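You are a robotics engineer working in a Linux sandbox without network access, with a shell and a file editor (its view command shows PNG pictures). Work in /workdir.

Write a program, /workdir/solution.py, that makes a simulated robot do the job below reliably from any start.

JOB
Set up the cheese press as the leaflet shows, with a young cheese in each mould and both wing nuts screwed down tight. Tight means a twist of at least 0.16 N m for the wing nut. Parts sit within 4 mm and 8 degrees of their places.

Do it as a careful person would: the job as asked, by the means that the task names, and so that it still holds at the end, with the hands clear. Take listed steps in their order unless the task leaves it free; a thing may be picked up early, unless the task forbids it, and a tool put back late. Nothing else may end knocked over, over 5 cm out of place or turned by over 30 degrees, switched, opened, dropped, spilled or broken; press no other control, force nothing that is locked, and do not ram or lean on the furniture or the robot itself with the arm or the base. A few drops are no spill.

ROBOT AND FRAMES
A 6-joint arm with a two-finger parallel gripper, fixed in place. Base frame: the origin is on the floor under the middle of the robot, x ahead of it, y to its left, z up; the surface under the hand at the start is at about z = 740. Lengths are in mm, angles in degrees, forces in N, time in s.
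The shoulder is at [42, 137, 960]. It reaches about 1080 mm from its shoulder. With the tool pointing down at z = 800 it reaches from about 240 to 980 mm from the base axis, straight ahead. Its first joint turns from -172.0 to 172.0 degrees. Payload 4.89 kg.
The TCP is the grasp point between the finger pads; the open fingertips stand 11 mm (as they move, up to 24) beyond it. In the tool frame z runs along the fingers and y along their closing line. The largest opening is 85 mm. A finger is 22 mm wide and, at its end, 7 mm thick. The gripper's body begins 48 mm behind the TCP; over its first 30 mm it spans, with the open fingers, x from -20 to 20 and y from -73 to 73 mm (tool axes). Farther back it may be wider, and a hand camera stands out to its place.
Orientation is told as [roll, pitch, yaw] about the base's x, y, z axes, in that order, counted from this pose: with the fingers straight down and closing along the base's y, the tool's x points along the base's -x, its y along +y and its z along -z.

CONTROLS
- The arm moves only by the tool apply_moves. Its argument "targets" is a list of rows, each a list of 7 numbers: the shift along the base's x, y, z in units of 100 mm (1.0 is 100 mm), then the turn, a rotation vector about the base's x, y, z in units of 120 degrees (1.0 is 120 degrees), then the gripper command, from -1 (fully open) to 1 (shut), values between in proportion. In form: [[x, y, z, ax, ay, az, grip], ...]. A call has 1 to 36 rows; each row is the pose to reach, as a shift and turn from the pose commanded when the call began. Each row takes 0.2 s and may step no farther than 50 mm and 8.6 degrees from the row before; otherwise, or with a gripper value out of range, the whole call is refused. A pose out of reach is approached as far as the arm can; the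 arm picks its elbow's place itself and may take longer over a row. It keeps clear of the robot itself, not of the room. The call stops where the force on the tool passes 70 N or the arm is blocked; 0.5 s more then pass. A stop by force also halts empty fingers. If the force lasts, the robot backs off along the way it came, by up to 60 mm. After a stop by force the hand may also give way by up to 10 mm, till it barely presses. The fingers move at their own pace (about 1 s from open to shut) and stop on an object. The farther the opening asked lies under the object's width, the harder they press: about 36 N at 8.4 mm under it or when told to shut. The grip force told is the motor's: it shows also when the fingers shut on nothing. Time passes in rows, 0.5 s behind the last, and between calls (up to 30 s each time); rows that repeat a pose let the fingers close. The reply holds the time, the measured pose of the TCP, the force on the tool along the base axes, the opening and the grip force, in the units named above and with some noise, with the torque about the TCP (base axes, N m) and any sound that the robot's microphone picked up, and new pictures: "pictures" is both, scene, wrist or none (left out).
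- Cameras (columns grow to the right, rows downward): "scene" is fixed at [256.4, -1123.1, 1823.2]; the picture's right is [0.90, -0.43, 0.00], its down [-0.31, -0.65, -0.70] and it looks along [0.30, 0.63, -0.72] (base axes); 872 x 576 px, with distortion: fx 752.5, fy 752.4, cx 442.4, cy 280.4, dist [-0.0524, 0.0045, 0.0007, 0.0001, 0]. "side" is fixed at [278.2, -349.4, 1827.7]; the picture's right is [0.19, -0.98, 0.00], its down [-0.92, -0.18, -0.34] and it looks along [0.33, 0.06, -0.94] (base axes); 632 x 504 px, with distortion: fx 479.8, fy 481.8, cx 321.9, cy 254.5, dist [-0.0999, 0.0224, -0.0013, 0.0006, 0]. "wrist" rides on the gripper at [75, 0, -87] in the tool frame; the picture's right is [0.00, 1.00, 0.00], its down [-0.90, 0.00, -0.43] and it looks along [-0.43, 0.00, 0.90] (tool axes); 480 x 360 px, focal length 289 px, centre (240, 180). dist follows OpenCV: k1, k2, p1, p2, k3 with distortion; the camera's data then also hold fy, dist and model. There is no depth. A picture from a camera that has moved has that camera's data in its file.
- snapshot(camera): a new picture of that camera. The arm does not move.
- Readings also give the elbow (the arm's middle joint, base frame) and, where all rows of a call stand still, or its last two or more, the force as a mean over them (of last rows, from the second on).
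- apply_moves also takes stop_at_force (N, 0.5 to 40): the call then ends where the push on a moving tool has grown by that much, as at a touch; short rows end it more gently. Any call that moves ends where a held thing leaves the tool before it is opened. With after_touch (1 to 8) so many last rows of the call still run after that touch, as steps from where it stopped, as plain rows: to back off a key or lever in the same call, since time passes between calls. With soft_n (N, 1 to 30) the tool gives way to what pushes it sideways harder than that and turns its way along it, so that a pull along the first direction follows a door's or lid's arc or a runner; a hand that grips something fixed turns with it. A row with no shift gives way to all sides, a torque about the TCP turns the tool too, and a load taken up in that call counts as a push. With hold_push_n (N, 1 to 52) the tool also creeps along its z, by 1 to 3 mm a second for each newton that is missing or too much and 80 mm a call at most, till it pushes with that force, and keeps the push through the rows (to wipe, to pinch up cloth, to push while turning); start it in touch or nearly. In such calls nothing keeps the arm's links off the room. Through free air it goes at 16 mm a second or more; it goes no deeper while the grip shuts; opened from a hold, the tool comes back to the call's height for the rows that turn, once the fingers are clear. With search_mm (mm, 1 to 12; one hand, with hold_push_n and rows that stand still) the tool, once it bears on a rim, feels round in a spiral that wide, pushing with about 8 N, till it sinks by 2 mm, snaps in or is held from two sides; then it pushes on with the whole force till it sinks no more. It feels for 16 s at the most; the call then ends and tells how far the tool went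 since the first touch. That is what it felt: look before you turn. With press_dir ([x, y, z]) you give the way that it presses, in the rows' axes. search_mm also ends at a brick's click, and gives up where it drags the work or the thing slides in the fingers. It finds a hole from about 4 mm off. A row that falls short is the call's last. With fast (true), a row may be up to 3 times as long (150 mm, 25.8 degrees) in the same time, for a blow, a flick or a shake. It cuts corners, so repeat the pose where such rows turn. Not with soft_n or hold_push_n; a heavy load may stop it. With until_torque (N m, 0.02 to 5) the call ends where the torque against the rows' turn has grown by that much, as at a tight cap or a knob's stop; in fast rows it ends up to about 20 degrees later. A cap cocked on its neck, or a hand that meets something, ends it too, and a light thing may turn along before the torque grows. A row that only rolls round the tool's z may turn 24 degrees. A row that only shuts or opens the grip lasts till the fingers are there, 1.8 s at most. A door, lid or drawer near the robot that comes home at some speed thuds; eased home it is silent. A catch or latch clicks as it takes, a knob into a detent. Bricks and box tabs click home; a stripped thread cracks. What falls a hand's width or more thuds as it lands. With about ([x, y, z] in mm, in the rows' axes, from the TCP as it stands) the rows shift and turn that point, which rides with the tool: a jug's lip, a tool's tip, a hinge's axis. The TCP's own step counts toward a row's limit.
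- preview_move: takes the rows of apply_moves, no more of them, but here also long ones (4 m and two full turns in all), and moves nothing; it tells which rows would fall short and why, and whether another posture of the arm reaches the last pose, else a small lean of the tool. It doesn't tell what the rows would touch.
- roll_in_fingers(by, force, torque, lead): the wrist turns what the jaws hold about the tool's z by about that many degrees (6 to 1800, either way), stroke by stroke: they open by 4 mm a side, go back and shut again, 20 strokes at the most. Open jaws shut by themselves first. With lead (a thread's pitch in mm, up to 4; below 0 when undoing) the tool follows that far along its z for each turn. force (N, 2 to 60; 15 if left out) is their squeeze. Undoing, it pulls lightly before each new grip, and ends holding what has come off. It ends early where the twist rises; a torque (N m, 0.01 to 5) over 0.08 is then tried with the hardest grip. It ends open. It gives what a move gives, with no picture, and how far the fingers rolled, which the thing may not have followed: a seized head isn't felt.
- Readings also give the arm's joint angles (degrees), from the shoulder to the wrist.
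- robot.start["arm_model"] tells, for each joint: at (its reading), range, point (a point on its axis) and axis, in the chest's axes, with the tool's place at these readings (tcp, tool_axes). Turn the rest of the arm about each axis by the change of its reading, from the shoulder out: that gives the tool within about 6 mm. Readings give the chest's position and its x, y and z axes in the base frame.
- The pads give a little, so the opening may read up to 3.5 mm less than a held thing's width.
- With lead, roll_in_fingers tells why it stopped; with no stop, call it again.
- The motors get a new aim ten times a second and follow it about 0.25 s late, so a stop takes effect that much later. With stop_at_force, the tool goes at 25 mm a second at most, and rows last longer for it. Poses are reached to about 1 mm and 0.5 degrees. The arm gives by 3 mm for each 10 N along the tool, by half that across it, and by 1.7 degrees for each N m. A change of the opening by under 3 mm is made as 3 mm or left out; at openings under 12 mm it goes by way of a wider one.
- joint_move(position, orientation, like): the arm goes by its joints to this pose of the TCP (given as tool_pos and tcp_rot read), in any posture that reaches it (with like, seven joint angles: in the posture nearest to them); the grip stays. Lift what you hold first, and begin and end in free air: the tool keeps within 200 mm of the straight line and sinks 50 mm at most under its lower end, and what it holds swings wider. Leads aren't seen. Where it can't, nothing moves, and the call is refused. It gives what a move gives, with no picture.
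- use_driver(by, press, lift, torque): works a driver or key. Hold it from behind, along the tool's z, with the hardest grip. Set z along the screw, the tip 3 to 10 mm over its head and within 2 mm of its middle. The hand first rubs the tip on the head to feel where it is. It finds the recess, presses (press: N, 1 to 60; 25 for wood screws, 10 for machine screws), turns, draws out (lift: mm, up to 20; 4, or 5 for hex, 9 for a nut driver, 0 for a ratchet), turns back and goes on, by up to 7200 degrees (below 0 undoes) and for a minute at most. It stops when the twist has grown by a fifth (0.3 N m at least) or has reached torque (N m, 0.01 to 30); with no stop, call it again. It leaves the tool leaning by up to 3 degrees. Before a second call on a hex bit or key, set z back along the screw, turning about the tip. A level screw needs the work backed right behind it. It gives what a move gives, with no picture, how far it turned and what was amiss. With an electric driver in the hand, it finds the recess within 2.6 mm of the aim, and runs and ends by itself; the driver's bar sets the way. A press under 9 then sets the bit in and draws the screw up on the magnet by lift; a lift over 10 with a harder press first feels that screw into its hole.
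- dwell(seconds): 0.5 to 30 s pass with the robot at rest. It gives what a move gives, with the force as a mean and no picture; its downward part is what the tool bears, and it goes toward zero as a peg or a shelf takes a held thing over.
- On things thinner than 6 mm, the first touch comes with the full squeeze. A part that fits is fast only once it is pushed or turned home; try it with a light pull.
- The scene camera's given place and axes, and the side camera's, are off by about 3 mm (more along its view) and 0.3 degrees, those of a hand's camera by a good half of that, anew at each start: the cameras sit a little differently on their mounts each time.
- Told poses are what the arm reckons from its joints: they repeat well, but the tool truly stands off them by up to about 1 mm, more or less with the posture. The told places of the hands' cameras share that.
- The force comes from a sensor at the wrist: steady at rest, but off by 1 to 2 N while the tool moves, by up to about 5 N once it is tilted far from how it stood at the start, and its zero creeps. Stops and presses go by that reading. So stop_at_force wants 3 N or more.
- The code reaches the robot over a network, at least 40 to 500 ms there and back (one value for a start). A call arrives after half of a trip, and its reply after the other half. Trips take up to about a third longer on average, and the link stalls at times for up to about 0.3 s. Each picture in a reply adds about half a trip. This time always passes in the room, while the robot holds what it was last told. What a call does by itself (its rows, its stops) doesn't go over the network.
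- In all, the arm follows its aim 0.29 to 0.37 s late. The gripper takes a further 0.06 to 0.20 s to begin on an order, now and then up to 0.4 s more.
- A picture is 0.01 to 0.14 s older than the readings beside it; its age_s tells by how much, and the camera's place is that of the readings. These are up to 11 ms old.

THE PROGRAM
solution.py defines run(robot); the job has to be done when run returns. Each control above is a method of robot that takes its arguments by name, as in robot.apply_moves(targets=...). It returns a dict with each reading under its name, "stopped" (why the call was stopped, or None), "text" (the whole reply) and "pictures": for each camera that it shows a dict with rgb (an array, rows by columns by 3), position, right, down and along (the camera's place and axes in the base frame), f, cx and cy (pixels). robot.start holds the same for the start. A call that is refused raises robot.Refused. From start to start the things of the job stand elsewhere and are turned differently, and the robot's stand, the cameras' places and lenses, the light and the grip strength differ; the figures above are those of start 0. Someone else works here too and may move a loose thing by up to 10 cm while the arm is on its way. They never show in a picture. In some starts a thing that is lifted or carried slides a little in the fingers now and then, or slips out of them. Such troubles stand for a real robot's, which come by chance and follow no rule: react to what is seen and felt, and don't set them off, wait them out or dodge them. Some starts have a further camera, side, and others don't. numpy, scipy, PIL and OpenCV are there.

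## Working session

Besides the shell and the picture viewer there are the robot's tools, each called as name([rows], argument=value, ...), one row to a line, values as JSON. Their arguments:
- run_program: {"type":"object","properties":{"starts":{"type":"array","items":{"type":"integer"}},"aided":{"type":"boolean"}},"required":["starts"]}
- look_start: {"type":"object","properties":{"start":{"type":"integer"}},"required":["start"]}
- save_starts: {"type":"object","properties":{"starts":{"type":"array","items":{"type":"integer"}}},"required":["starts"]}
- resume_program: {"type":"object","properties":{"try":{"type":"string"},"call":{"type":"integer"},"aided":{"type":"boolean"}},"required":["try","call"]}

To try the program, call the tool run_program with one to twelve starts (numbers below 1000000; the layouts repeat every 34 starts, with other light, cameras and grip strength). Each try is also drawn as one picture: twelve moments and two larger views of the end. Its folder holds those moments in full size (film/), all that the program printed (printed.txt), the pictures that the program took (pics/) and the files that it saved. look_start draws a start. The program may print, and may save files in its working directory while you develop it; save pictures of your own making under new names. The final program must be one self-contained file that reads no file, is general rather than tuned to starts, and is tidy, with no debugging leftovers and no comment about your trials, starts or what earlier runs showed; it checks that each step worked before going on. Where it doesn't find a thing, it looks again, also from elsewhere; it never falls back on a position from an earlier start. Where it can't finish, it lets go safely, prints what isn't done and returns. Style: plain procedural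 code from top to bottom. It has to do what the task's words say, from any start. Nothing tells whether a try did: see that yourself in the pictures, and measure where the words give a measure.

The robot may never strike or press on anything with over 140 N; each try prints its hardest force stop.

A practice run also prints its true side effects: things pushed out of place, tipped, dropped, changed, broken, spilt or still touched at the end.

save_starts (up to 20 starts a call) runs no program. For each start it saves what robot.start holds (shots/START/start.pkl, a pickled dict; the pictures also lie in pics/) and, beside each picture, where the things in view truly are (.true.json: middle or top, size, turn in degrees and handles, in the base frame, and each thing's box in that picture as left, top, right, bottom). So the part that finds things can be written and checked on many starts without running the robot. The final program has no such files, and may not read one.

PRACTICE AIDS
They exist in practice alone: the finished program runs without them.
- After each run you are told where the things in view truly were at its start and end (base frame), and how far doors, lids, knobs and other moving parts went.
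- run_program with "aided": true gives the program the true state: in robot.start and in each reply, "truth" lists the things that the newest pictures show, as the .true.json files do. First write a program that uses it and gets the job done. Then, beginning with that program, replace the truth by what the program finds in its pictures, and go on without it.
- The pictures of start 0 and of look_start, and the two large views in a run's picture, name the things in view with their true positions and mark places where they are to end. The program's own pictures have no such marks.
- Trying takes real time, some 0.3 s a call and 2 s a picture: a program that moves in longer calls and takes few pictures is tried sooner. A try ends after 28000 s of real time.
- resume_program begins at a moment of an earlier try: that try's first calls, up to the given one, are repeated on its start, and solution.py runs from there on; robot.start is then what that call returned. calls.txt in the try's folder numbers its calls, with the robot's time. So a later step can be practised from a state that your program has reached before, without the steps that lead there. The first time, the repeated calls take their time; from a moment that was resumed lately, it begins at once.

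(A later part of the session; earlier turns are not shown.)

run_program(starts=[325,326,327,329,330,332,333,334,336,337,338,339])

```text
start 325: the program ran to its end; ended at 1018 s after 531 calls; force stops 0; side effects: none; picture: runs/042_start325/film.png
truly, at the start (base frame, mm): cheese press slate middle [682.0, 379.0, 834.0], turned -96.0 degrees; whey tray middle [506.0, 456.0, 750.0], turned 99.0 degrees; cheese mould middle [583.0, 623.0, 775.0], turned -81.0 degrees; young cheese middle [763.0, 746.0, 760.0], turned 141.0 degrees; beech follower middle [718.0, 603.0, 768.0], turned -60.0 degrees; press spring middle [575.0, 733.0, 756.0], turned 9.0 degrees; cheese mould middle [617.0, 127.0, 775.0], turned 93.0 degrees; young cheese middle [454.0, 118.0, 760.0], turned -53.0 degrees; beech follower middle [517.0, 300.0, 768.0], turned -16.0 degrees; press spring middle [717.0, 184.0, 756.0], turned 117.0 degrees; oak press bar middle [792.0, 448.0, 748.0], turned 89.0 degrees; wing nut middle [478.0, 665.0, 749.0], turned 56.0 degrees; wing nut middle [559.0, 219.0, 749.0], turned -127.0 degrees
truly, at the end (base frame, mm): cheese press slate middle [682.0, 379.0, 834.0], turned -95.0 degrees; whey tray middle [681.0, 380.0, 776.0], turned 84.0 degrees; cheese mould middle [685.0, 424.0, 805.0], turned -111.0 degrees; young cheese middle [684.0, 425.0, 794.0], turned 112.0 degrees; beech follower middle [685.0, 424.0, 842.0], turned -60.0 degrees; press spring middle [692.0, 494.0, 902.0], turned -18.0 degrees; cheese mould middle [676.0, 334.0, 805.0], turned 123.0 degrees; young cheese middle [675.0, 334.0, 794.0], turned -35.0 degrees; beech follower middle [676.0, 334.0, 842.0], turned -6.0 degrees; press spring middle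 [670.0, 263.0, 902.0], turned 127.0 degrees; oak press bar middle [682.0, 379.0, 878.0], turned 85.0 degrees; wing nut middle [693.0, 495.0, 930.0], turned -138.0 degrees; wing nut middle [671.0, 264.0, 930.0], turned 30.0 degrees
wing nut tightened to 0.25 N m
wing nut tightened to 0.28 N m
The press is set up.

start 326: the program ran to its end; ended at 1006 s after 476 calls; force stops 0; side effects: none; picture: runs/042_start326/film.png
truly, at the start (base frame, mm): cheese press slate middle [673.0, 350.0, 834.0], turned -90.0 degrees; whey tray middle [455.0, 444.0, 750.0], turned -105.0 degrees; cheese mould middle [452.0, 615.0, 775.0], turned 152.0 degrees; young cheese middle [638.0, 670.0, 760.0], turned 82.0 degrees; beech follower middle [895.0, 557.0, 768.0], turned -68.0 degrees; press spring middle [614.0, 576.0, 756.0], turned -154.0 degrees; cheese mould middle [413.0, 268.0, 775.0], turned 142.0 degrees; young cheese middle [681.0, 135.0, 760.0], turned -105.0 degrees; beech follower middle [498.0, 18.0, 768.0], turned 169.0 degrees; press spring middle [566.0, 35.0, 756.0], turned 48.0 degrees; oak press bar middle [911.0, 314.0, 748.0], turned -145.0 degrees; wing nut middle [565.0, 346.0, 749.0], turned 101.0 degrees; wing nut middle [677.0, 61.0, 749.0], turned -79.0 degrees
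truly, at the end (base frame, mm): cheese press slate middle [673.0, 350.0, 834.0], turned -90.0 degrees; whey tray middle [673.0, 350.0, 776.0], turned -90.0 degrees; cheese mould middle [671.0, 396.0, 805.0], turned 111.0 degrees; young cheese middle [671.0, 395.0, 794.0], turned 53.0 degrees; beech follower middle [671.0, 395.0, 842.0], turned -78.0 degrees; press spring middle [673.0, 466.0, 902.0], turned -165.0 degrees; cheese mould middle [672.0, 306.0, 805.0], turned 162.0 degrees; young cheese middle [671.0, 306.0, 794.0], turned -76.0 degrees; beech follower middle [672.0, 306.0, 842.0], turned -151.0 degrees; press spring middle [672.0, 233.0, 902.0], turned 67.0 degrees; oak press bar middle [673.0, 351.0, 878.0], turned -90.0 degrees; wing nut middle [673.0, 466.0, 930.0], turned -135.0 degrees; wing nut middle [673.0, 234.0, 930.0], turned 29.0 degrees
wing nut tightened to 0.26 N m
wing nut tightened to 0.28 N m
The press is set up.

start 327: the program ran to its end; ended at 1087 s after 564 calls; force stops 0; side effects: none; picture: runs/042_start327/film.png
truly, at the start (base frame, mm): cheese press slate middle [781.0, 225.0, 834.0], turned -94.0 degrees; whey tray middle [648.0, 200.0, 750.0], turned -90.0 degrees; cheese mould middle [725.0, 527.0, 775.0], turned 103.0 degrees; young cheese middle [638.0, 395.0, 760.0], turned -27.0 degrees; beech follower middle [911.0, 482.0, 768.0], turned -119.0 degrees; press spring middle [739.0, 403.0, 756.0], turned 59.0 degrees; cheese mould middle [734.0, -82.0, 775.0], turned -83.0 degrees; young cheese middle [584.0, -52.0, 760.0], turned -1.0 degrees; beech follower middle [538.0, 118.0, 768.0], turned 57.0 degrees; press spring middle [658.0, 0.0, 756.0], turned -28.0 degrees; oak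 press bar middle [906.0, 185.0, 748.0], turned -94.0 degrees; wing nut middle [865.0, 565.0, 749.0], turned -72.0 degrees; wing nut middle [879.0, -12.0, 749.0], turned -13.0 degrees
truly, at the end (base frame, mm): cheese press slate middle [781.0, 225.0, 834.0], turned -94.0 degrees; whey tray middle [781.0, 224.0, 776.0], turned -94.0 degrees; cheese mould middle [784.0, 269.0, 805.0], turned 75.0 degrees; young cheese middle [785.0, 269.0, 794.0], turned -42.0 degrees; beech follower middle [778.0, 179.0, 842.0], turned -129.0 degrees; press spring middle [790.0, 339.0, 902.0], turned 57.0 degrees; cheese mould middle [779.0, 179.0, 805.0], turned -34.0 degrees; young cheese middle [780.0, 179.0, 794.0], turned 33.0 degrees; beech follower middle [784.0, 268.0, 842.0], turned 67.0 degrees; press spring middle [772.0, 109.0, 902.0], turned -19.0 degrees; oak press bar middle [782.0, 224.0, 878.0], turned -94.0 degrees; wing nut middle [790.0, 340.0, 930.0], turned -147.0 degrees; wing nut middle [773.0, 109.0, 930.0], turned -164.0 degrees
wing nut tightened to 0.27 N m
wing nut tightened to 0.25 N m
The press is set up.

start 329: the program ran to its end; ended at 979 s after 493 calls; force stops 0; side effects: none; picture: runs/042_start329/film.png
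truly, at the start (base frame, mm): cheese press slate middle [623.0, 250.0, 834.0], turned -90.0 degrees; whey tray middle [454.0, 261.0, 750.0], turned -64.0 degrees; cheese mould middle [569.0, 569.0, 775.0], turned -124.0 degrees; young cheese middle [822.0, 569.0, 760.0], turned -85.0 degrees; beech follower middle [423.0, 436.0, 768.0], turned -97.0 degrees; press spring middle [449.0, 660.0, 756.0], turned 114.0 degrees; cheese mould middle [497.0, 67.0, 775.0], turned 70.0 degrees; young cheese middle [567.0, -115.0, 760.0], turned 90.0 degrees; beech follower middle [699.0, -66.0, 768.0], turned -85.0 degrees; press spring middle [732.0, 109.0, 756.0], turned -98.0 degrees; oak press bar middle [813.0, 374.0, 748.0], turned -43.0 degrees; wing nut middle [347.0, 455.0, 749.0], turned -112.0 degrees; wing nut middle [647.0, 13.0, 749.0], turned -127.0 degrees
truly, at the end (base frame, mm): cheese press slate middle [623.0, 250.0, 834.0], turned -90.0 degrees; whey tray middle [623.0, 250.0, 776.0], turned -90.0 degrees; cheese mould middle [624.0, 295.0, 805.0], turned -161.0 degrees; young cheese middle [623.0, 296.0, 794.0], turned -114.0 degrees; beech follower middle [624.0, 294.0, 842.0], turned -117.0 degrees; press spring middle [622.0, 365.0, 902.0], turned 83.0 degrees; cheese mould middle [623.0, 204.0, 805.0], turned 121.0 degrees; young cheese middle [622.0, 204.0, 794.0], turned 141.0 degrees; beech follower middle [623.0, 204.0, 842.0], turned -54.0 degrees; press spring middle [622.0, 134.0, 902.0], turned -99.0 degrees; oak press bar middle [623.0, 249.0, 878.0], turned -90.0 degrees; wing nut middle [623.0, 366.0, 930.0], turned -142.0 degrees; wing nut middle [623.0, 134.0, 930.0], turned 22.0 degrees
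wing nut tightened to 0.25 N m
wing nut tightened to 0.28 N m
The press is set up.

start 330: the program ran to its end; ended at 922 s after 475 calls; force stops 0; side effects: none; picture: runs/042_start330/film.png
truly, at the start (base frame, mm): cheese press slate middle [685.0, 274.0, 834.0], turned 88.0 degrees; whey tray middle [421.0, -152.0, 750.0], turned -10.0 degrees; cheese mould middle [563.0, 351.0, 775.0], turned -105.0 degrees; young cheese middle [523.0, 177.0, 760.0], turned -175.0 degrees; beech follower middle [639.0, 500.0, 768.0], turned -85.0 degrees; press spring middle [721.0, 512.0, 756.0], turned 107.0 degrees; cheese mould middle [584.0, -206.0, 775.0], turned 130.0 degrees; young cheese middle [418.0, 97.0, 760.0], turned 86.0 degrees; beech follower middle [473.0, 18.0, 768.0], turned -147.0 degrees; press spring middle [773.0, -92.0, 756.0], turned -175.0 degrees; oak press bar middle [879.0, 397.0, 748.0], turned 64.0 degrees; wing nut middle [574.0, 597.0, 749.0], turned 36.0 degrees; wing nut middle [667.0, 33.0, 749.0], turned -135.0 degrees
truly, at the end (base frame, mm): cheese press slate middle [686.0, 274.0, 834.0], turned 88.0 degrees; whey tray middle [686.0, 274.0, 776.0], turned 87.0 degrees; cheese mould middle [689.0, 318.0, 805.0], turned -123.0 degrees; young cheese middle [689.0, 319.0, 794.0], turned -175.0 degrees; beech follower middle [689.0, 318.0, 842.0], turned -105.0 degrees; press spring middle [691.0, 389.0, 902.0], turned 96.0 degrees; cheese mould middle [684.0, 229.0, 805.0], turned -160.0 degrees; young cheese middle [683.0, 229.0, 794.0], turned 126.0 degrees; beech follower middle [684.0, 229.0, 842.0], turned -117.0 degrees; press spring middle [681.0, 159.0, 902.0], turned -155.0 degrees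; oak press bar middle [686.0, 275.0, 878.0], turned 88.0 degrees; wing nut middle [681.0, 158.0, 930.0], turned 21.0 degrees; wing nut middle [691.0, 390.0, 930.0], turned -153.0 degrees
wing nut tightened to 0.25 N m
wing nut tightened to 0.27 N m
The press is set up.

start 332: the program ran to its end; ended at 1210 s after 534 calls; force stops 0; side effects: none; picture: runs/042_start332/film.png
truly, at the start (base frame, mm): cheese press slate middle [634.0, 358.0, 834.0], turned -93.0 degrees; whey tray middle [496.0, 374.0, 750.0], turned -92.0 degrees; cheese mould middle [525.0, 584.0, 775.0], turned -40.0 degrees; young cheese middle [792.0, 579.0, 760.0], turned 126.0 degrees; beech follower middle [670.0, 657.0, 768.0], turned 109.0 degrees; press spring middle [565.0, 741.0, 756.0], turned 164.0 degrees; cheese mould middle [428.0, 206.0, 775.0], turned -136.0 degrees; young cheese middle [547.0, 98.0, 760.0], turned 116.0 degrees; beech follower middle [640.0, 110.0, 768.0], turned -155.0 degrees; press spring middle [496.0, -59.0, 756.0], turned 97.0 degrees; oak press bar middle [738.0, 350.0, 748.0], turned -90.0 degrees; wing nut middle [372.0, 452.0, 749.0], turned 40.0 degrees; wing nut middle [804.0, 273.0, 749.0], turned 90.0 degrees
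truly, at the end (base frame, mm): cheese press slate middle [634.0, 358.0, 834.0], turned -93.0 degrees; whey tray middle [633.0, 359.0, 776.0], turned -93.0 degrees; cheese mould middle [635.0, 403.0, 805.0], turned -61.0 degrees; young cheese middle [635.0, 404.0, 794.0], turned 117.0 degrees; beech follower middle [635.0, 403.0, 842.0], turned 89.0 degrees; press spring middle [640.0, 473.0, 902.0], turned 145.0 degrees; cheese mould middle [631.0, 315.0, 805.0], turned -114.0 degrees; young cheese middle [631.0, 315.0, 794.0], turned 152.0 degrees; beech follower middle [631.0, 314.0, 842.0], turned -135.0 degrees; press spring middle [627.0, 243.0, 902.0], turned 140.0 degrees; oak press bar middle [634.0, 359.0, 878.0], turned -93.0 degrees; wing nut middle [641.0, 474.0, 930.0], turned -132.0 degrees; wing nut middle [627.0, 242.0, 930.0], turned 30.0 degrees
Trouble: the wing nut has left the fingers.
wing nut tightened to 0.28 N m
wing nut tightened to 0.27 N m
The press is set up.

start 333: the program ran to its end; ended at 1180 s after 562 calls; force stops 0; side effects: none; picture: runs/042_start333/film.png
truly, at the start (base frame, mm): cheese press slate middle [730.0, 214.0, 834.0], turned -86.0 degrees; whey tray middle [525.0, 184.0, 750.0], turned -143.0 degrees; cheese mould middle [512.0, 420.0, 775.0], turned -55.0 degrees; young cheese middle [619.0, 571.0, 760.0], turned -142.0 degrees; beech follower middle [850.0, 564.0, 768.0], turned -16.0 degrees; press spring middle [710.0, 433.0, 756.0], turned 10.0 degrees; cheese mould middle [681.0, 4.0, 775.0], turned -34.0 degrees; young cheese middle [744.0, -143.0, 760.0], turned -47.0 degrees; beech follower middle [587.0, -106.0, 768.0], turned 103.0 degrees; press spring middle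 [594.0, -4.0, 756.0], turned -92.0 degrees; oak press bar middle [855.0, 233.0, 748.0], turned -87.0 degrees; wing nut middle [773.0, 504.0, 749.0], turned 58.0 degrees; wing nut middle [981.0, 214.0, 749.0], turned 31.0 degrees; cheese press leaflet middle [928.0, -143.0, 873.0], turned -89.0 degrees
truly, at the end (base frame, mm): cheese press slate middle [730.0, 214.0, 834.0], turned -86.0 degrees; whey tray middle [730.0, 213.0, 776.0], turned -86.0 degrees; cheese mould middle [727.0, 257.0, 805.0], turned -85.0 degrees; young cheese middle [726.0, 257.0, 794.0], turned 179.0 degrees; beech follower middle [727.0, 258.0, 842.0], turned -32.0 degrees; press spring middle [722.0, 330.0, 902.0], turned 0.0 degrees; cheese mould middle [733.0, 167.0, 805.0], turned 17.0 degrees; young cheese middle [732.0, 167.0, 794.0], turned 4.0 degrees; beech follower middle [733.0, 167.0, 842.0], turned 142.0 degrees; press spring middle [738.0, 99.0, 902.0], turned -77.0 degrees; oak press bar middle [730.0, 215.0, 878.0], turned -86.0 degrees; wing nut middle [722.0, 330.0, 930.0], turned -153.0 degrees; wing nut middle [738.0, 98.0, 930.0], turned 19.0 degrees
Trouble: the cheese has left the fingers.
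wing nut tightened to 0.25 N m
wing nut tightened to 0.28 N m
The press is set up.

start 334: the program ran to its end; ended at 1242 s after 663 calls; force stops 0; side effects: none; picture: runs/042_start334/film.png
truly, at the start (base frame, mm): cheese press slate middle [673.0, 300.0, 834.0], turned -90.0 degrees; whey tray middle [448.0, 167.0, 750.0], turned 1.0 degrees; cheese mould middle [490.0, 440.0, 775.0], turned -70.0 degrees; young cheese middle [439.0, 561.0, 760.0], turned -149.0 degrees; beech follower middle [877.0, 417.0, 768.0], turned -176.0 degrees; press spring middle [542.0, 365.0, 756.0], turned 50.0 degrees; cheese mould middle [604.0, 39.0, 775.0], turned 36.0 degrees; young cheese middle [465.0, 6.0, 760.0], turned -90.0 degrees; beech follower middle [739.0, 103.0, 768.0], turned 13.0 degrees; press spring middle [506.0, -66.0, 756.0], turned 19.0 degrees; oak press bar middle [837.0, 626.0, 748.0], turned -127.0 degrees; wing nut middle [682.0, 629.0, 749.0], turned 52.0 degrees; wing nut middle [819.0, 330.0, 749.0], turned 107.0 degrees
truly, at the end (base frame, mm): cheese press slate middle [673.0, 300.0, 834.0], turned -90.0 degrees; whey tray middle [673.0, 300.0, 776.0], turned 90.0 degrees; cheese mould middle [673.0, 345.0, 805.0], turned -90.0 degrees; young cheese middle [674.0, 345.0, 794.0], turned 171.0 degrees; beech follower middle [672.0, 345.0, 842.0], turned -166.0 degrees; press spring middle [674.0, 416.0, 902.0], turned 56.0 degrees; cheese mould middle [674.0, 256.0, 805.0], turned 77.0 degrees; young cheese middle [676.0, 256.0, 794.0], turned -61.0 degrees; beech follower middle [673.0, 256.0, 842.0], turned 22.0 degrees; press spring middle [672.0, 185.0, 902.0], turned 59.0 degrees; oak press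 bar middle [673.0, 301.0, 878.0], turned -90.0 degrees; wing nut middle [673.0, 416.0, 930.0], turned -142.0 degrees; wing nut middle [673.0, 184.0, 930.0], turned 144.0 degrees
Trouble: the cheese has left the fingers.
Trouble: the cheese has left the fingers.
Trouble: the cheese has left the fingers.
wing nut tightened to 0.25 N m
wing nut tightened to 0.27 N m
The press is set up.

start 336: the program ran to its end; ended at 996 s after 495 calls; force stops 0; side effects: none; picture: runs/042_start336/film.png
truly, at the start (base frame, mm): cheese press slate middle [781.0, 267.0, 834.0], turned -85.0 degrees; whey tray middle [543.0, 293.0, 750.0], turned 42.0 degrees; cheese mould middle [996.0, 499.0, 775.0], turned 118.0 degrees; young cheese middle [832.0, 460.0, 760.0], turned -165.0 degrees; beech follower middle [951.0, 361.0, 768.0], turned -173.0 degrees; press spring middle [620.0, 468.0, 756.0], turned -129.0 degrees; cheese mould middle [700.0, 38.0, 775.0], turned -32.0 degrees; young cheese middle [713.0, -72.0, 760.0], turned 144.0 degrees; beech follower middle [545.0, 125.0, 768.0], turned -95.0 degrees; press spring middle [661.0, 138.0, 756.0], turned 141.0 degrees; oak press bar middle [888.0, 250.0, 748.0], turned -90.0 degrees; wing nut middle [951.0, 239.0, 749.0], turned -13.0 degrees; wing nut middle [742.0, -167.0, 749.0], turned 57.0 degrees
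truly, at the end (base frame, mm): cheese press slate middle [781.0, 267.0, 834.0], turned -85.0 degrees; whey tray middle [780.0, 267.0, 776.0], turned 95.0 degrees; cheese mould middle [776.0, 311.0, 805.0], turned 105.0 degrees; young cheese middle [777.0, 312.0, 794.0], turned 156.0 degrees; beech follower middle [783.0, 222.0, 842.0], turned 176.0 degrees; press spring middle [772.0, 381.0, 902.0], turned -140.0 degrees; cheese mould middle [783.0, 222.0, 805.0], turned 19.0 degrees; young cheese middle [783.0, 223.0, 794.0], turned 174.0 degrees; beech follower middle [776.0, 311.0, 842.0], turned -85.0 degrees; press spring middle [791.0, 150.0, 902.0], turned 145.0 degrees; oak press bar middle [781.0, 266.0, 878.0], turned -85.0 degrees; wing nut middle [771.0, 382.0, 930.0], turned -143.0 degrees; wing nut middle [791.0, 151.0, 930.0], turned 67.0 degrees
wing nut tightened to 0.25 N m
wing nut tightened to 0.26 N m
The press is set up.

start 337: the program ran to its end; ended at 969 s after 495 calls; force stops 0; side effects: none; picture: runs/042_start337/film.png
truly, at the start (base frame, mm): cheese press slate middle [719.0, 377.0, 834.0], turned -85.0 degrees; whey tray middle [506.0, 451.0, 750.0], turned -137.0 degrees; cheese mould middle [579.0, 269.0, 775.0], turned -128.0 degrees; young cheese middle [612.0, 628.0, 760.0], turned 91.0 degrees; beech follower middle [935.0, 578.0, 768.0], turned 154.0 degrees; press spring middle [764.0, 559.0, 756.0], turned -12.0 degrees; cheese mould middle [547.0, 72.0, 775.0], turned 62.0 degrees; young cheese middle [708.0, -42.0, 760.0], turned -117.0 degrees; beech follower middle [686.0, 135.0, 768.0], turned -93.0 degrees; press spring middle [591.0, 168.0, 756.0], turned -119.0 degrees;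 oak press bar middle [837.0, 445.0, 748.0], turned -87.0 degrees; wing nut middle [901.0, 427.0, 749.0], turned 178.0 degrees; wing nut middle [820.0, 122.0, 749.0], turned -42.0 degrees
truly, at the end (base frame, mm): cheese press slate middle [719.0, 377.0, 834.0], turned -85.0 degrees; whey tray middle [720.0, 378.0, 776.0], turned -85.0 degrees; cheese mould middle [716.0, 421.0, 805.0], turned -128.0 degrees; young cheese middle [716.0, 420.0, 794.0], turned 59.0 degrees; beech follower middle [723.0, 333.0, 842.0], turned 150.0 degrees; press spring middle [708.0, 493.0, 902.0], turned -14.0 degrees; cheese mould middle [723.0, 333.0, 805.0], turned 112.0 degrees; young cheese middle [722.0, 335.0, 794.0], turned -66.0 degrees; beech follower middle [715.0, 422.0, 842.0], turned -83.0 degrees; press spring middle [730.0, 261.0, 902.0], turned -114.0 degrees; oak press bar middle [719.0, 378.0, 878.0], turned -85.0 degrees; wing nut middle [730.0, 262.0, 930.0], turned -151.0 degrees; wing nut middle [708.0, 493.0, 930.0], turned 45.0 degrees
wing nut tightened to 0.26 N m
wing nut tightened to 0.25 N m
The press is set up.

start 338: the program ran to its end; ended at 1048 s after 530 calls; force stops 0; side effects: none; picture: runs/042_start338/film.png
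truly, at the start (base frame, mm): cheese press slate middle [629.0, 310.0, 834.0], turned -86.0 degrees; whey tray middle [401.0, 273.0, 750.0], turned 177.0 degrees; cheese mould middle [691.0, 529.0, 775.0], turned 80.0 degrees; young cheese middle [429.0, 552.0, 760.0], turned 97.0 degrees; beech follower middle [581.0, 726.0, 768.0], turned 84.0 degrees; press spring middle [523.0, 628.0, 756.0], turned -43.0 degrees; cheese mould middle [639.0, 104.0, 775.0], turned 61.0 degrees; young cheese middle [499.0, 142.0, 760.0], turned -106.0 degrees; beech follower middle [837.0, 285.0, 768.0], turned -133.0 degrees; press spring middle [681.0, -18.0, 756.0], turned -82.0 degrees; oak press bar middle [738.0, 300.0, 748.0], turned -90.0 degrees; wing nut middle [506.0, 370.0, 749.0], turned -125.0 degrees; wing nut middle [879.0, 380.0, 749.0], turned -177.0 degrees
truly, at the end (base frame, mm): cheese press slate middle [629.0, 310.0, 834.0], turned -86.0 degrees; whey tray middle [630.0, 310.0, 776.0], turned 93.0 degrees; cheese mould middle [626.0, 354.0, 805.0], turned 50.0 degrees; young cheese middle [625.0, 355.0, 794.0], turned 69.0 degrees; beech follower middle [626.0, 355.0, 842.0], turned 54.0 degrees; press spring middle [621.0, 425.0, 902.0], turned -63.0 degrees; cheese mould middle [632.0, 265.0, 805.0], turned 81.0 degrees; young cheese middle [632.0, 265.0, 794.0], turned -87.0 degrees; beech follower middle [632.0, 264.0, 842.0], turned -123.0 degrees; press spring middle [637.0, 193.0, 902.0], turned -62.0 degrees; oak press bar middle [629.0, 310.0, 878.0], turned -86.0 degrees; wing nut middle [637.0, 194.0, 930.0], turned 26.0 degrees; wing nut middle [621.0, 426.0, 930.0], turned -135.0 degrees
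Trouble: the wing nut has shifted.
wing nut tightened to 0.26 N m
wing nut tightened to 0.25 N m
The press is set up.

start 339: the program ran to its end; ended at 1109 s after 581 calls; force stops 0; side effects: none; picture: runs/042_start339/film.png
truly, at the start (base frame, mm): cheese press slate middle [723.0, 250.0, 834.0], turned -90.0 degrees; whey tray middle [518.0, 369.0, 750.0], turned -175.0 degrees; cheese mould middle [714.0, 634.0, 775.0], turned 72.0 degrees; young cheese middle [527.0, 497.0, 760.0], turned 172.0 degrees; beech follower middle [671.0, 472.0, 768.0], turned -149.0 degrees; press spring middle [748.0, 457.0, 756.0], turned 2.0 degrees; cheese mould middle [517.0, -69.0, 775.0], turned 8.0 degrees; young cheese middle [615.0, 61.0, 760.0], turned -69.0 degrees; beech follower middle [531.0, 229.0, 768.0], turned -63.0 degrees; press spring middle [608.0, 256.0, 756.0], turned 127.0 degrees; oak press bar middle [830.0, 271.0, 748.0], turned -86.0 degrees; wing nut middle [853.0, 461.0, 749.0], turned -141.0 degrees; wing nut middle [683.0, -54.0, 749.0], turned 31.0 degrees
truly, at the end (base frame, mm): cheese press slate middle [723.0, 250.0, 834.0], turned -90.0 degrees; whey tray middle [723.0, 250.0, 776.0], turned 90.0 degrees; cheese mould middle [722.0, 296.0, 805.0], turned 68.0 degrees; young cheese middle [722.0, 295.0, 794.0], turned 172.0 degrees; beech follower middle [722.0, 295.0, 842.0], turned -168.0 degrees; press spring middle [724.0, 366.0, 902.0], turned -7.0 degrees; cheese mould middle [723.0, 206.0, 805.0], turned 81.0 degrees; young cheese middle [724.0, 206.0, 794.0], turned -21.0 degrees; beech follower middle [722.0, 205.0, 842.0], turned -63.0 degrees; press spring middle [723.0, 133.0, 902.0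], turned 117.0 degrees; oak press bar middle [723.0, 250.0, 878.0], turned -90.0 degrees; wing nut middle [723.0, 366.0, 930.0], turned 36.0 degrees; wing nut middle [723.0, 134.0, 930.0], turned 18.0 degrees
Trouble: the mould is not where it was.
Trouble: the cheese has left the fingers.
wing nut tightened to 0.26 N m
wing nut tightened to 0.27 N m
The press is set up.
```

```bash
cd /workdir; md5sum solution.py; ls runs/042_start334; head -c 600 runs/042_start334/calls.txt; echo; for d in runs/042_*; do echo "$(basename $d): $(grep -c 'left the fingers' $d/printed.txt) slips; $(cat $d/*.txt | grep -c -i thud) thud; $(cat $d/*.txt | grep -c -i -E 'leant|blocked') arm"; done; grep -n -i "left the tool" runs/042_start334/calls.txt | cut -c1-220
```

```text
fdcf2fe1469792da8cc4384f055f13b0  solution.py
calls.txt
film
film.png
pics
printed.txt
solution.py
1 1.9 s apply_moves
2 2.1 s snapshot
3 4.4 s apply_moves
4 4.5 s snapshot
5 7.3 s apply_moves
6 7.5 s snapshot
7 10.3 s apply_moves
8 10.4 s snapshot
9 12.9 s apply_moves
10 13.0 s snapshot
11 15.7 s apply_moves
12 15.8 s snapshot
13 18.5 s apply_moves
14 18.6 s snapshot
15 29.5 s apply_moves
16 33.1 s apply_moves
17 33.2 s snapshot
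18 38.6 s apply_moves
19 40.4 s apply_moves
20 44.6 s apply_moves
21 47.0 s apply_moves
22 47.1 s snapshot
23 51.1 s apply_moves
24 51.3 s snapshot
25 55.4 s apply_moves
26 55.5 s snapshot
27 58.1 s apply_moves
28 58.3 s snapshot
29 62.3 s apply_moves
30 62.5 s sna
042_start325: 0 slips; 0 thud; 0 arm
042_start326: 0 slips; 0 thud; 0 arm
042_start327: 0 slips; 0 thud; 0 arm
042_start329: 0 slips; 0 thud; 0 arm
042_start330: 0 slips; 0 thud; 0 arm
042_start332: 1 slips; 0 thud; 0 arm
042_start333: 1 slips; 0 thud; 0 arm
042_start334: 3 slips; 0 thud; 0 arm
042_start336: 0 slips; 0 thud; 0 arm
042_start337: 0 slips; 0 thud; 0 arm
042_start338: 0 slips; 0 thud; 0 arm
042_start339: 1 slips; 0 thud; 0 arm
```

View /workdir/runs/042_start334/film.png

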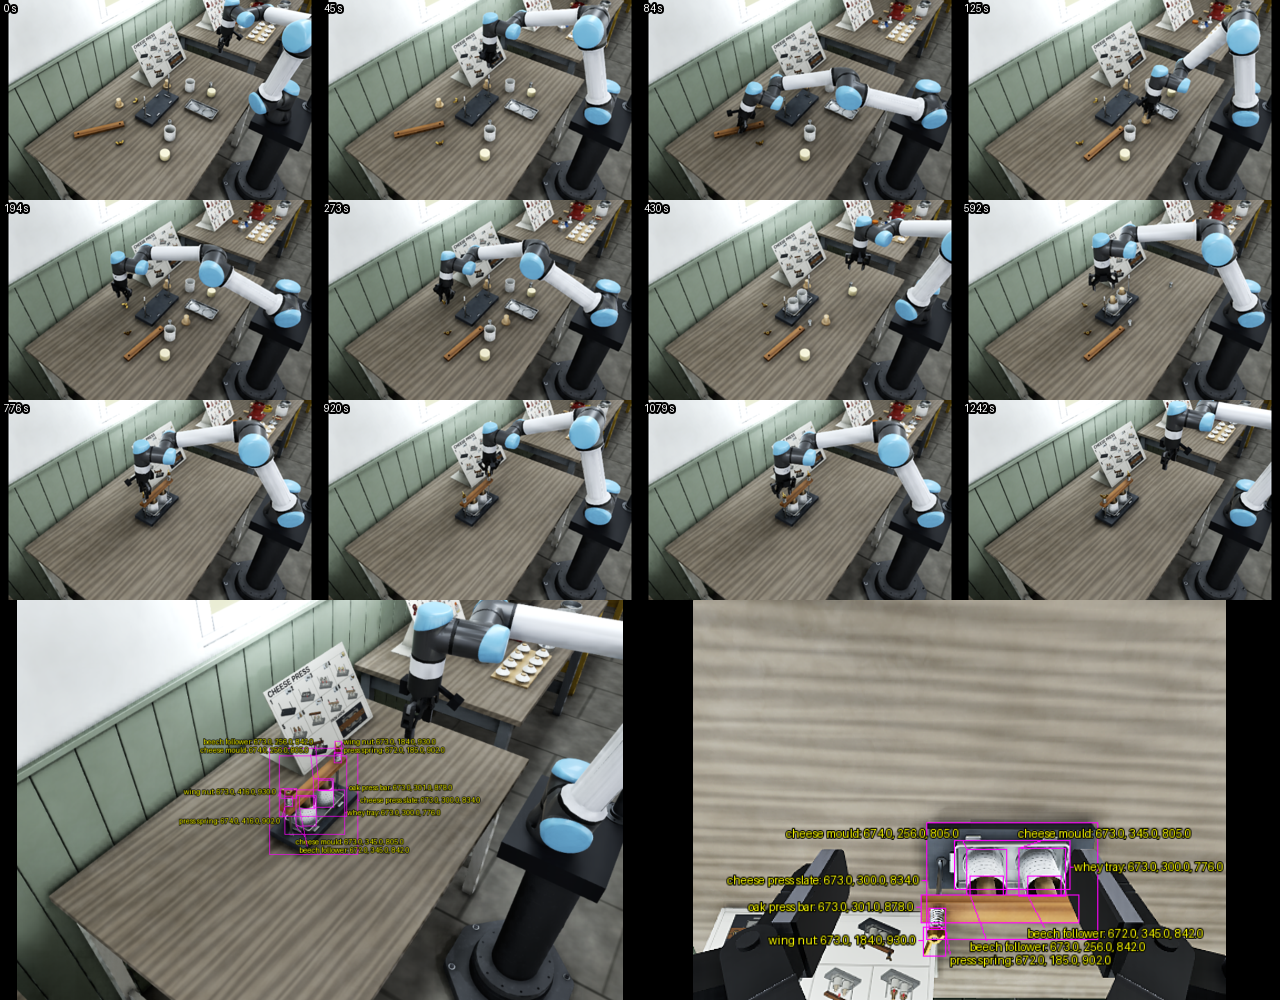

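```bash
cd /workdir && md5sum solution.py dev/final_042.py && wc -l solution.py && python3 -c "import ast;ast.parse(open('solution.py').read());print('parses')" && ls -d runs/042_* && for d in runs/042_*; do echo "== $d"; tail -n 8 $d/printed.txt; done
```

```text
fdcf2fe1469792da8cc4384f055f13b0  solution.py
fdcf2fe1469792da8cc4384f055f13b0  dev/final_042.py
1669 solution.py
parses
runs/042_start325
runs/042_start326
runs/042_start327
runs/042_start329
runs/042_start330
runs/042_start332
runs/042_start333
runs/042_start334
runs/042_start336
runs/042_start337
runs/042_start338
runs/042_start339
== runs/042_start325
wing nut tightened to 0.25 N m
wing nut tightened to 0.28 N m
The press is set up.
== runs/042_start326
wing nut tightened to 0.26 N m
wing nut tightened to 0.28 N m
The press is set up.
== runs/042_start327
wing nut tightened to 0.27 N m
wing nut tightened to 0.25 N m
The press is set up.
== runs/042_start329
wing nut tightened to 0.25 N m
wing nut tightened to 0.28 N m
The press is set up.
== runs/042_start330
wing nut tightened to 0.25 N m
wing nut tightened to 0.27 N m
The press is set up.
== runs/042_start332
Trouble: the wing nut has left the fingers.
wing nut tightened to 0.28 N m
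wing nut tightened to 0.27 N m
The press is set up.
== runs/042_start333
Trouble: the cheese has left the fingers.
wing nut tightened to 0.25 N m
wing nut tightened to 0.28 N m
The press is set up.
== runs/042_start334
Trouble: the cheese has left the fingers.
Trouble: the cheese has left the fingers.
Trouble: the cheese has left the fingers.
wing nut tightened to 0.25 N m
wing nut tightened to 0.27 N m
The press is set up.
== runs/042_start336
wing nut tightened to 0.25 N m
wing nut tightened to 0.26 N m
The press is set up.
== runs/042_start337
wing nut tightened to 0.26 N m
wing nut tightened to 0.25 N m
The press is set up.
== runs/042_start338
Trouble: the wing nut has shifted.
wing nut tightened to 0.26 N m
wing nut tightened to 0.25 N m
The press is set up.
== runs/042_start339
Trouble: the mould is not where it was.
Trouble: the cheese has left the fingers.
wing nut tightened to 0.26 N m
wing nut tightened to 0.27 N m
The press is set up.
```

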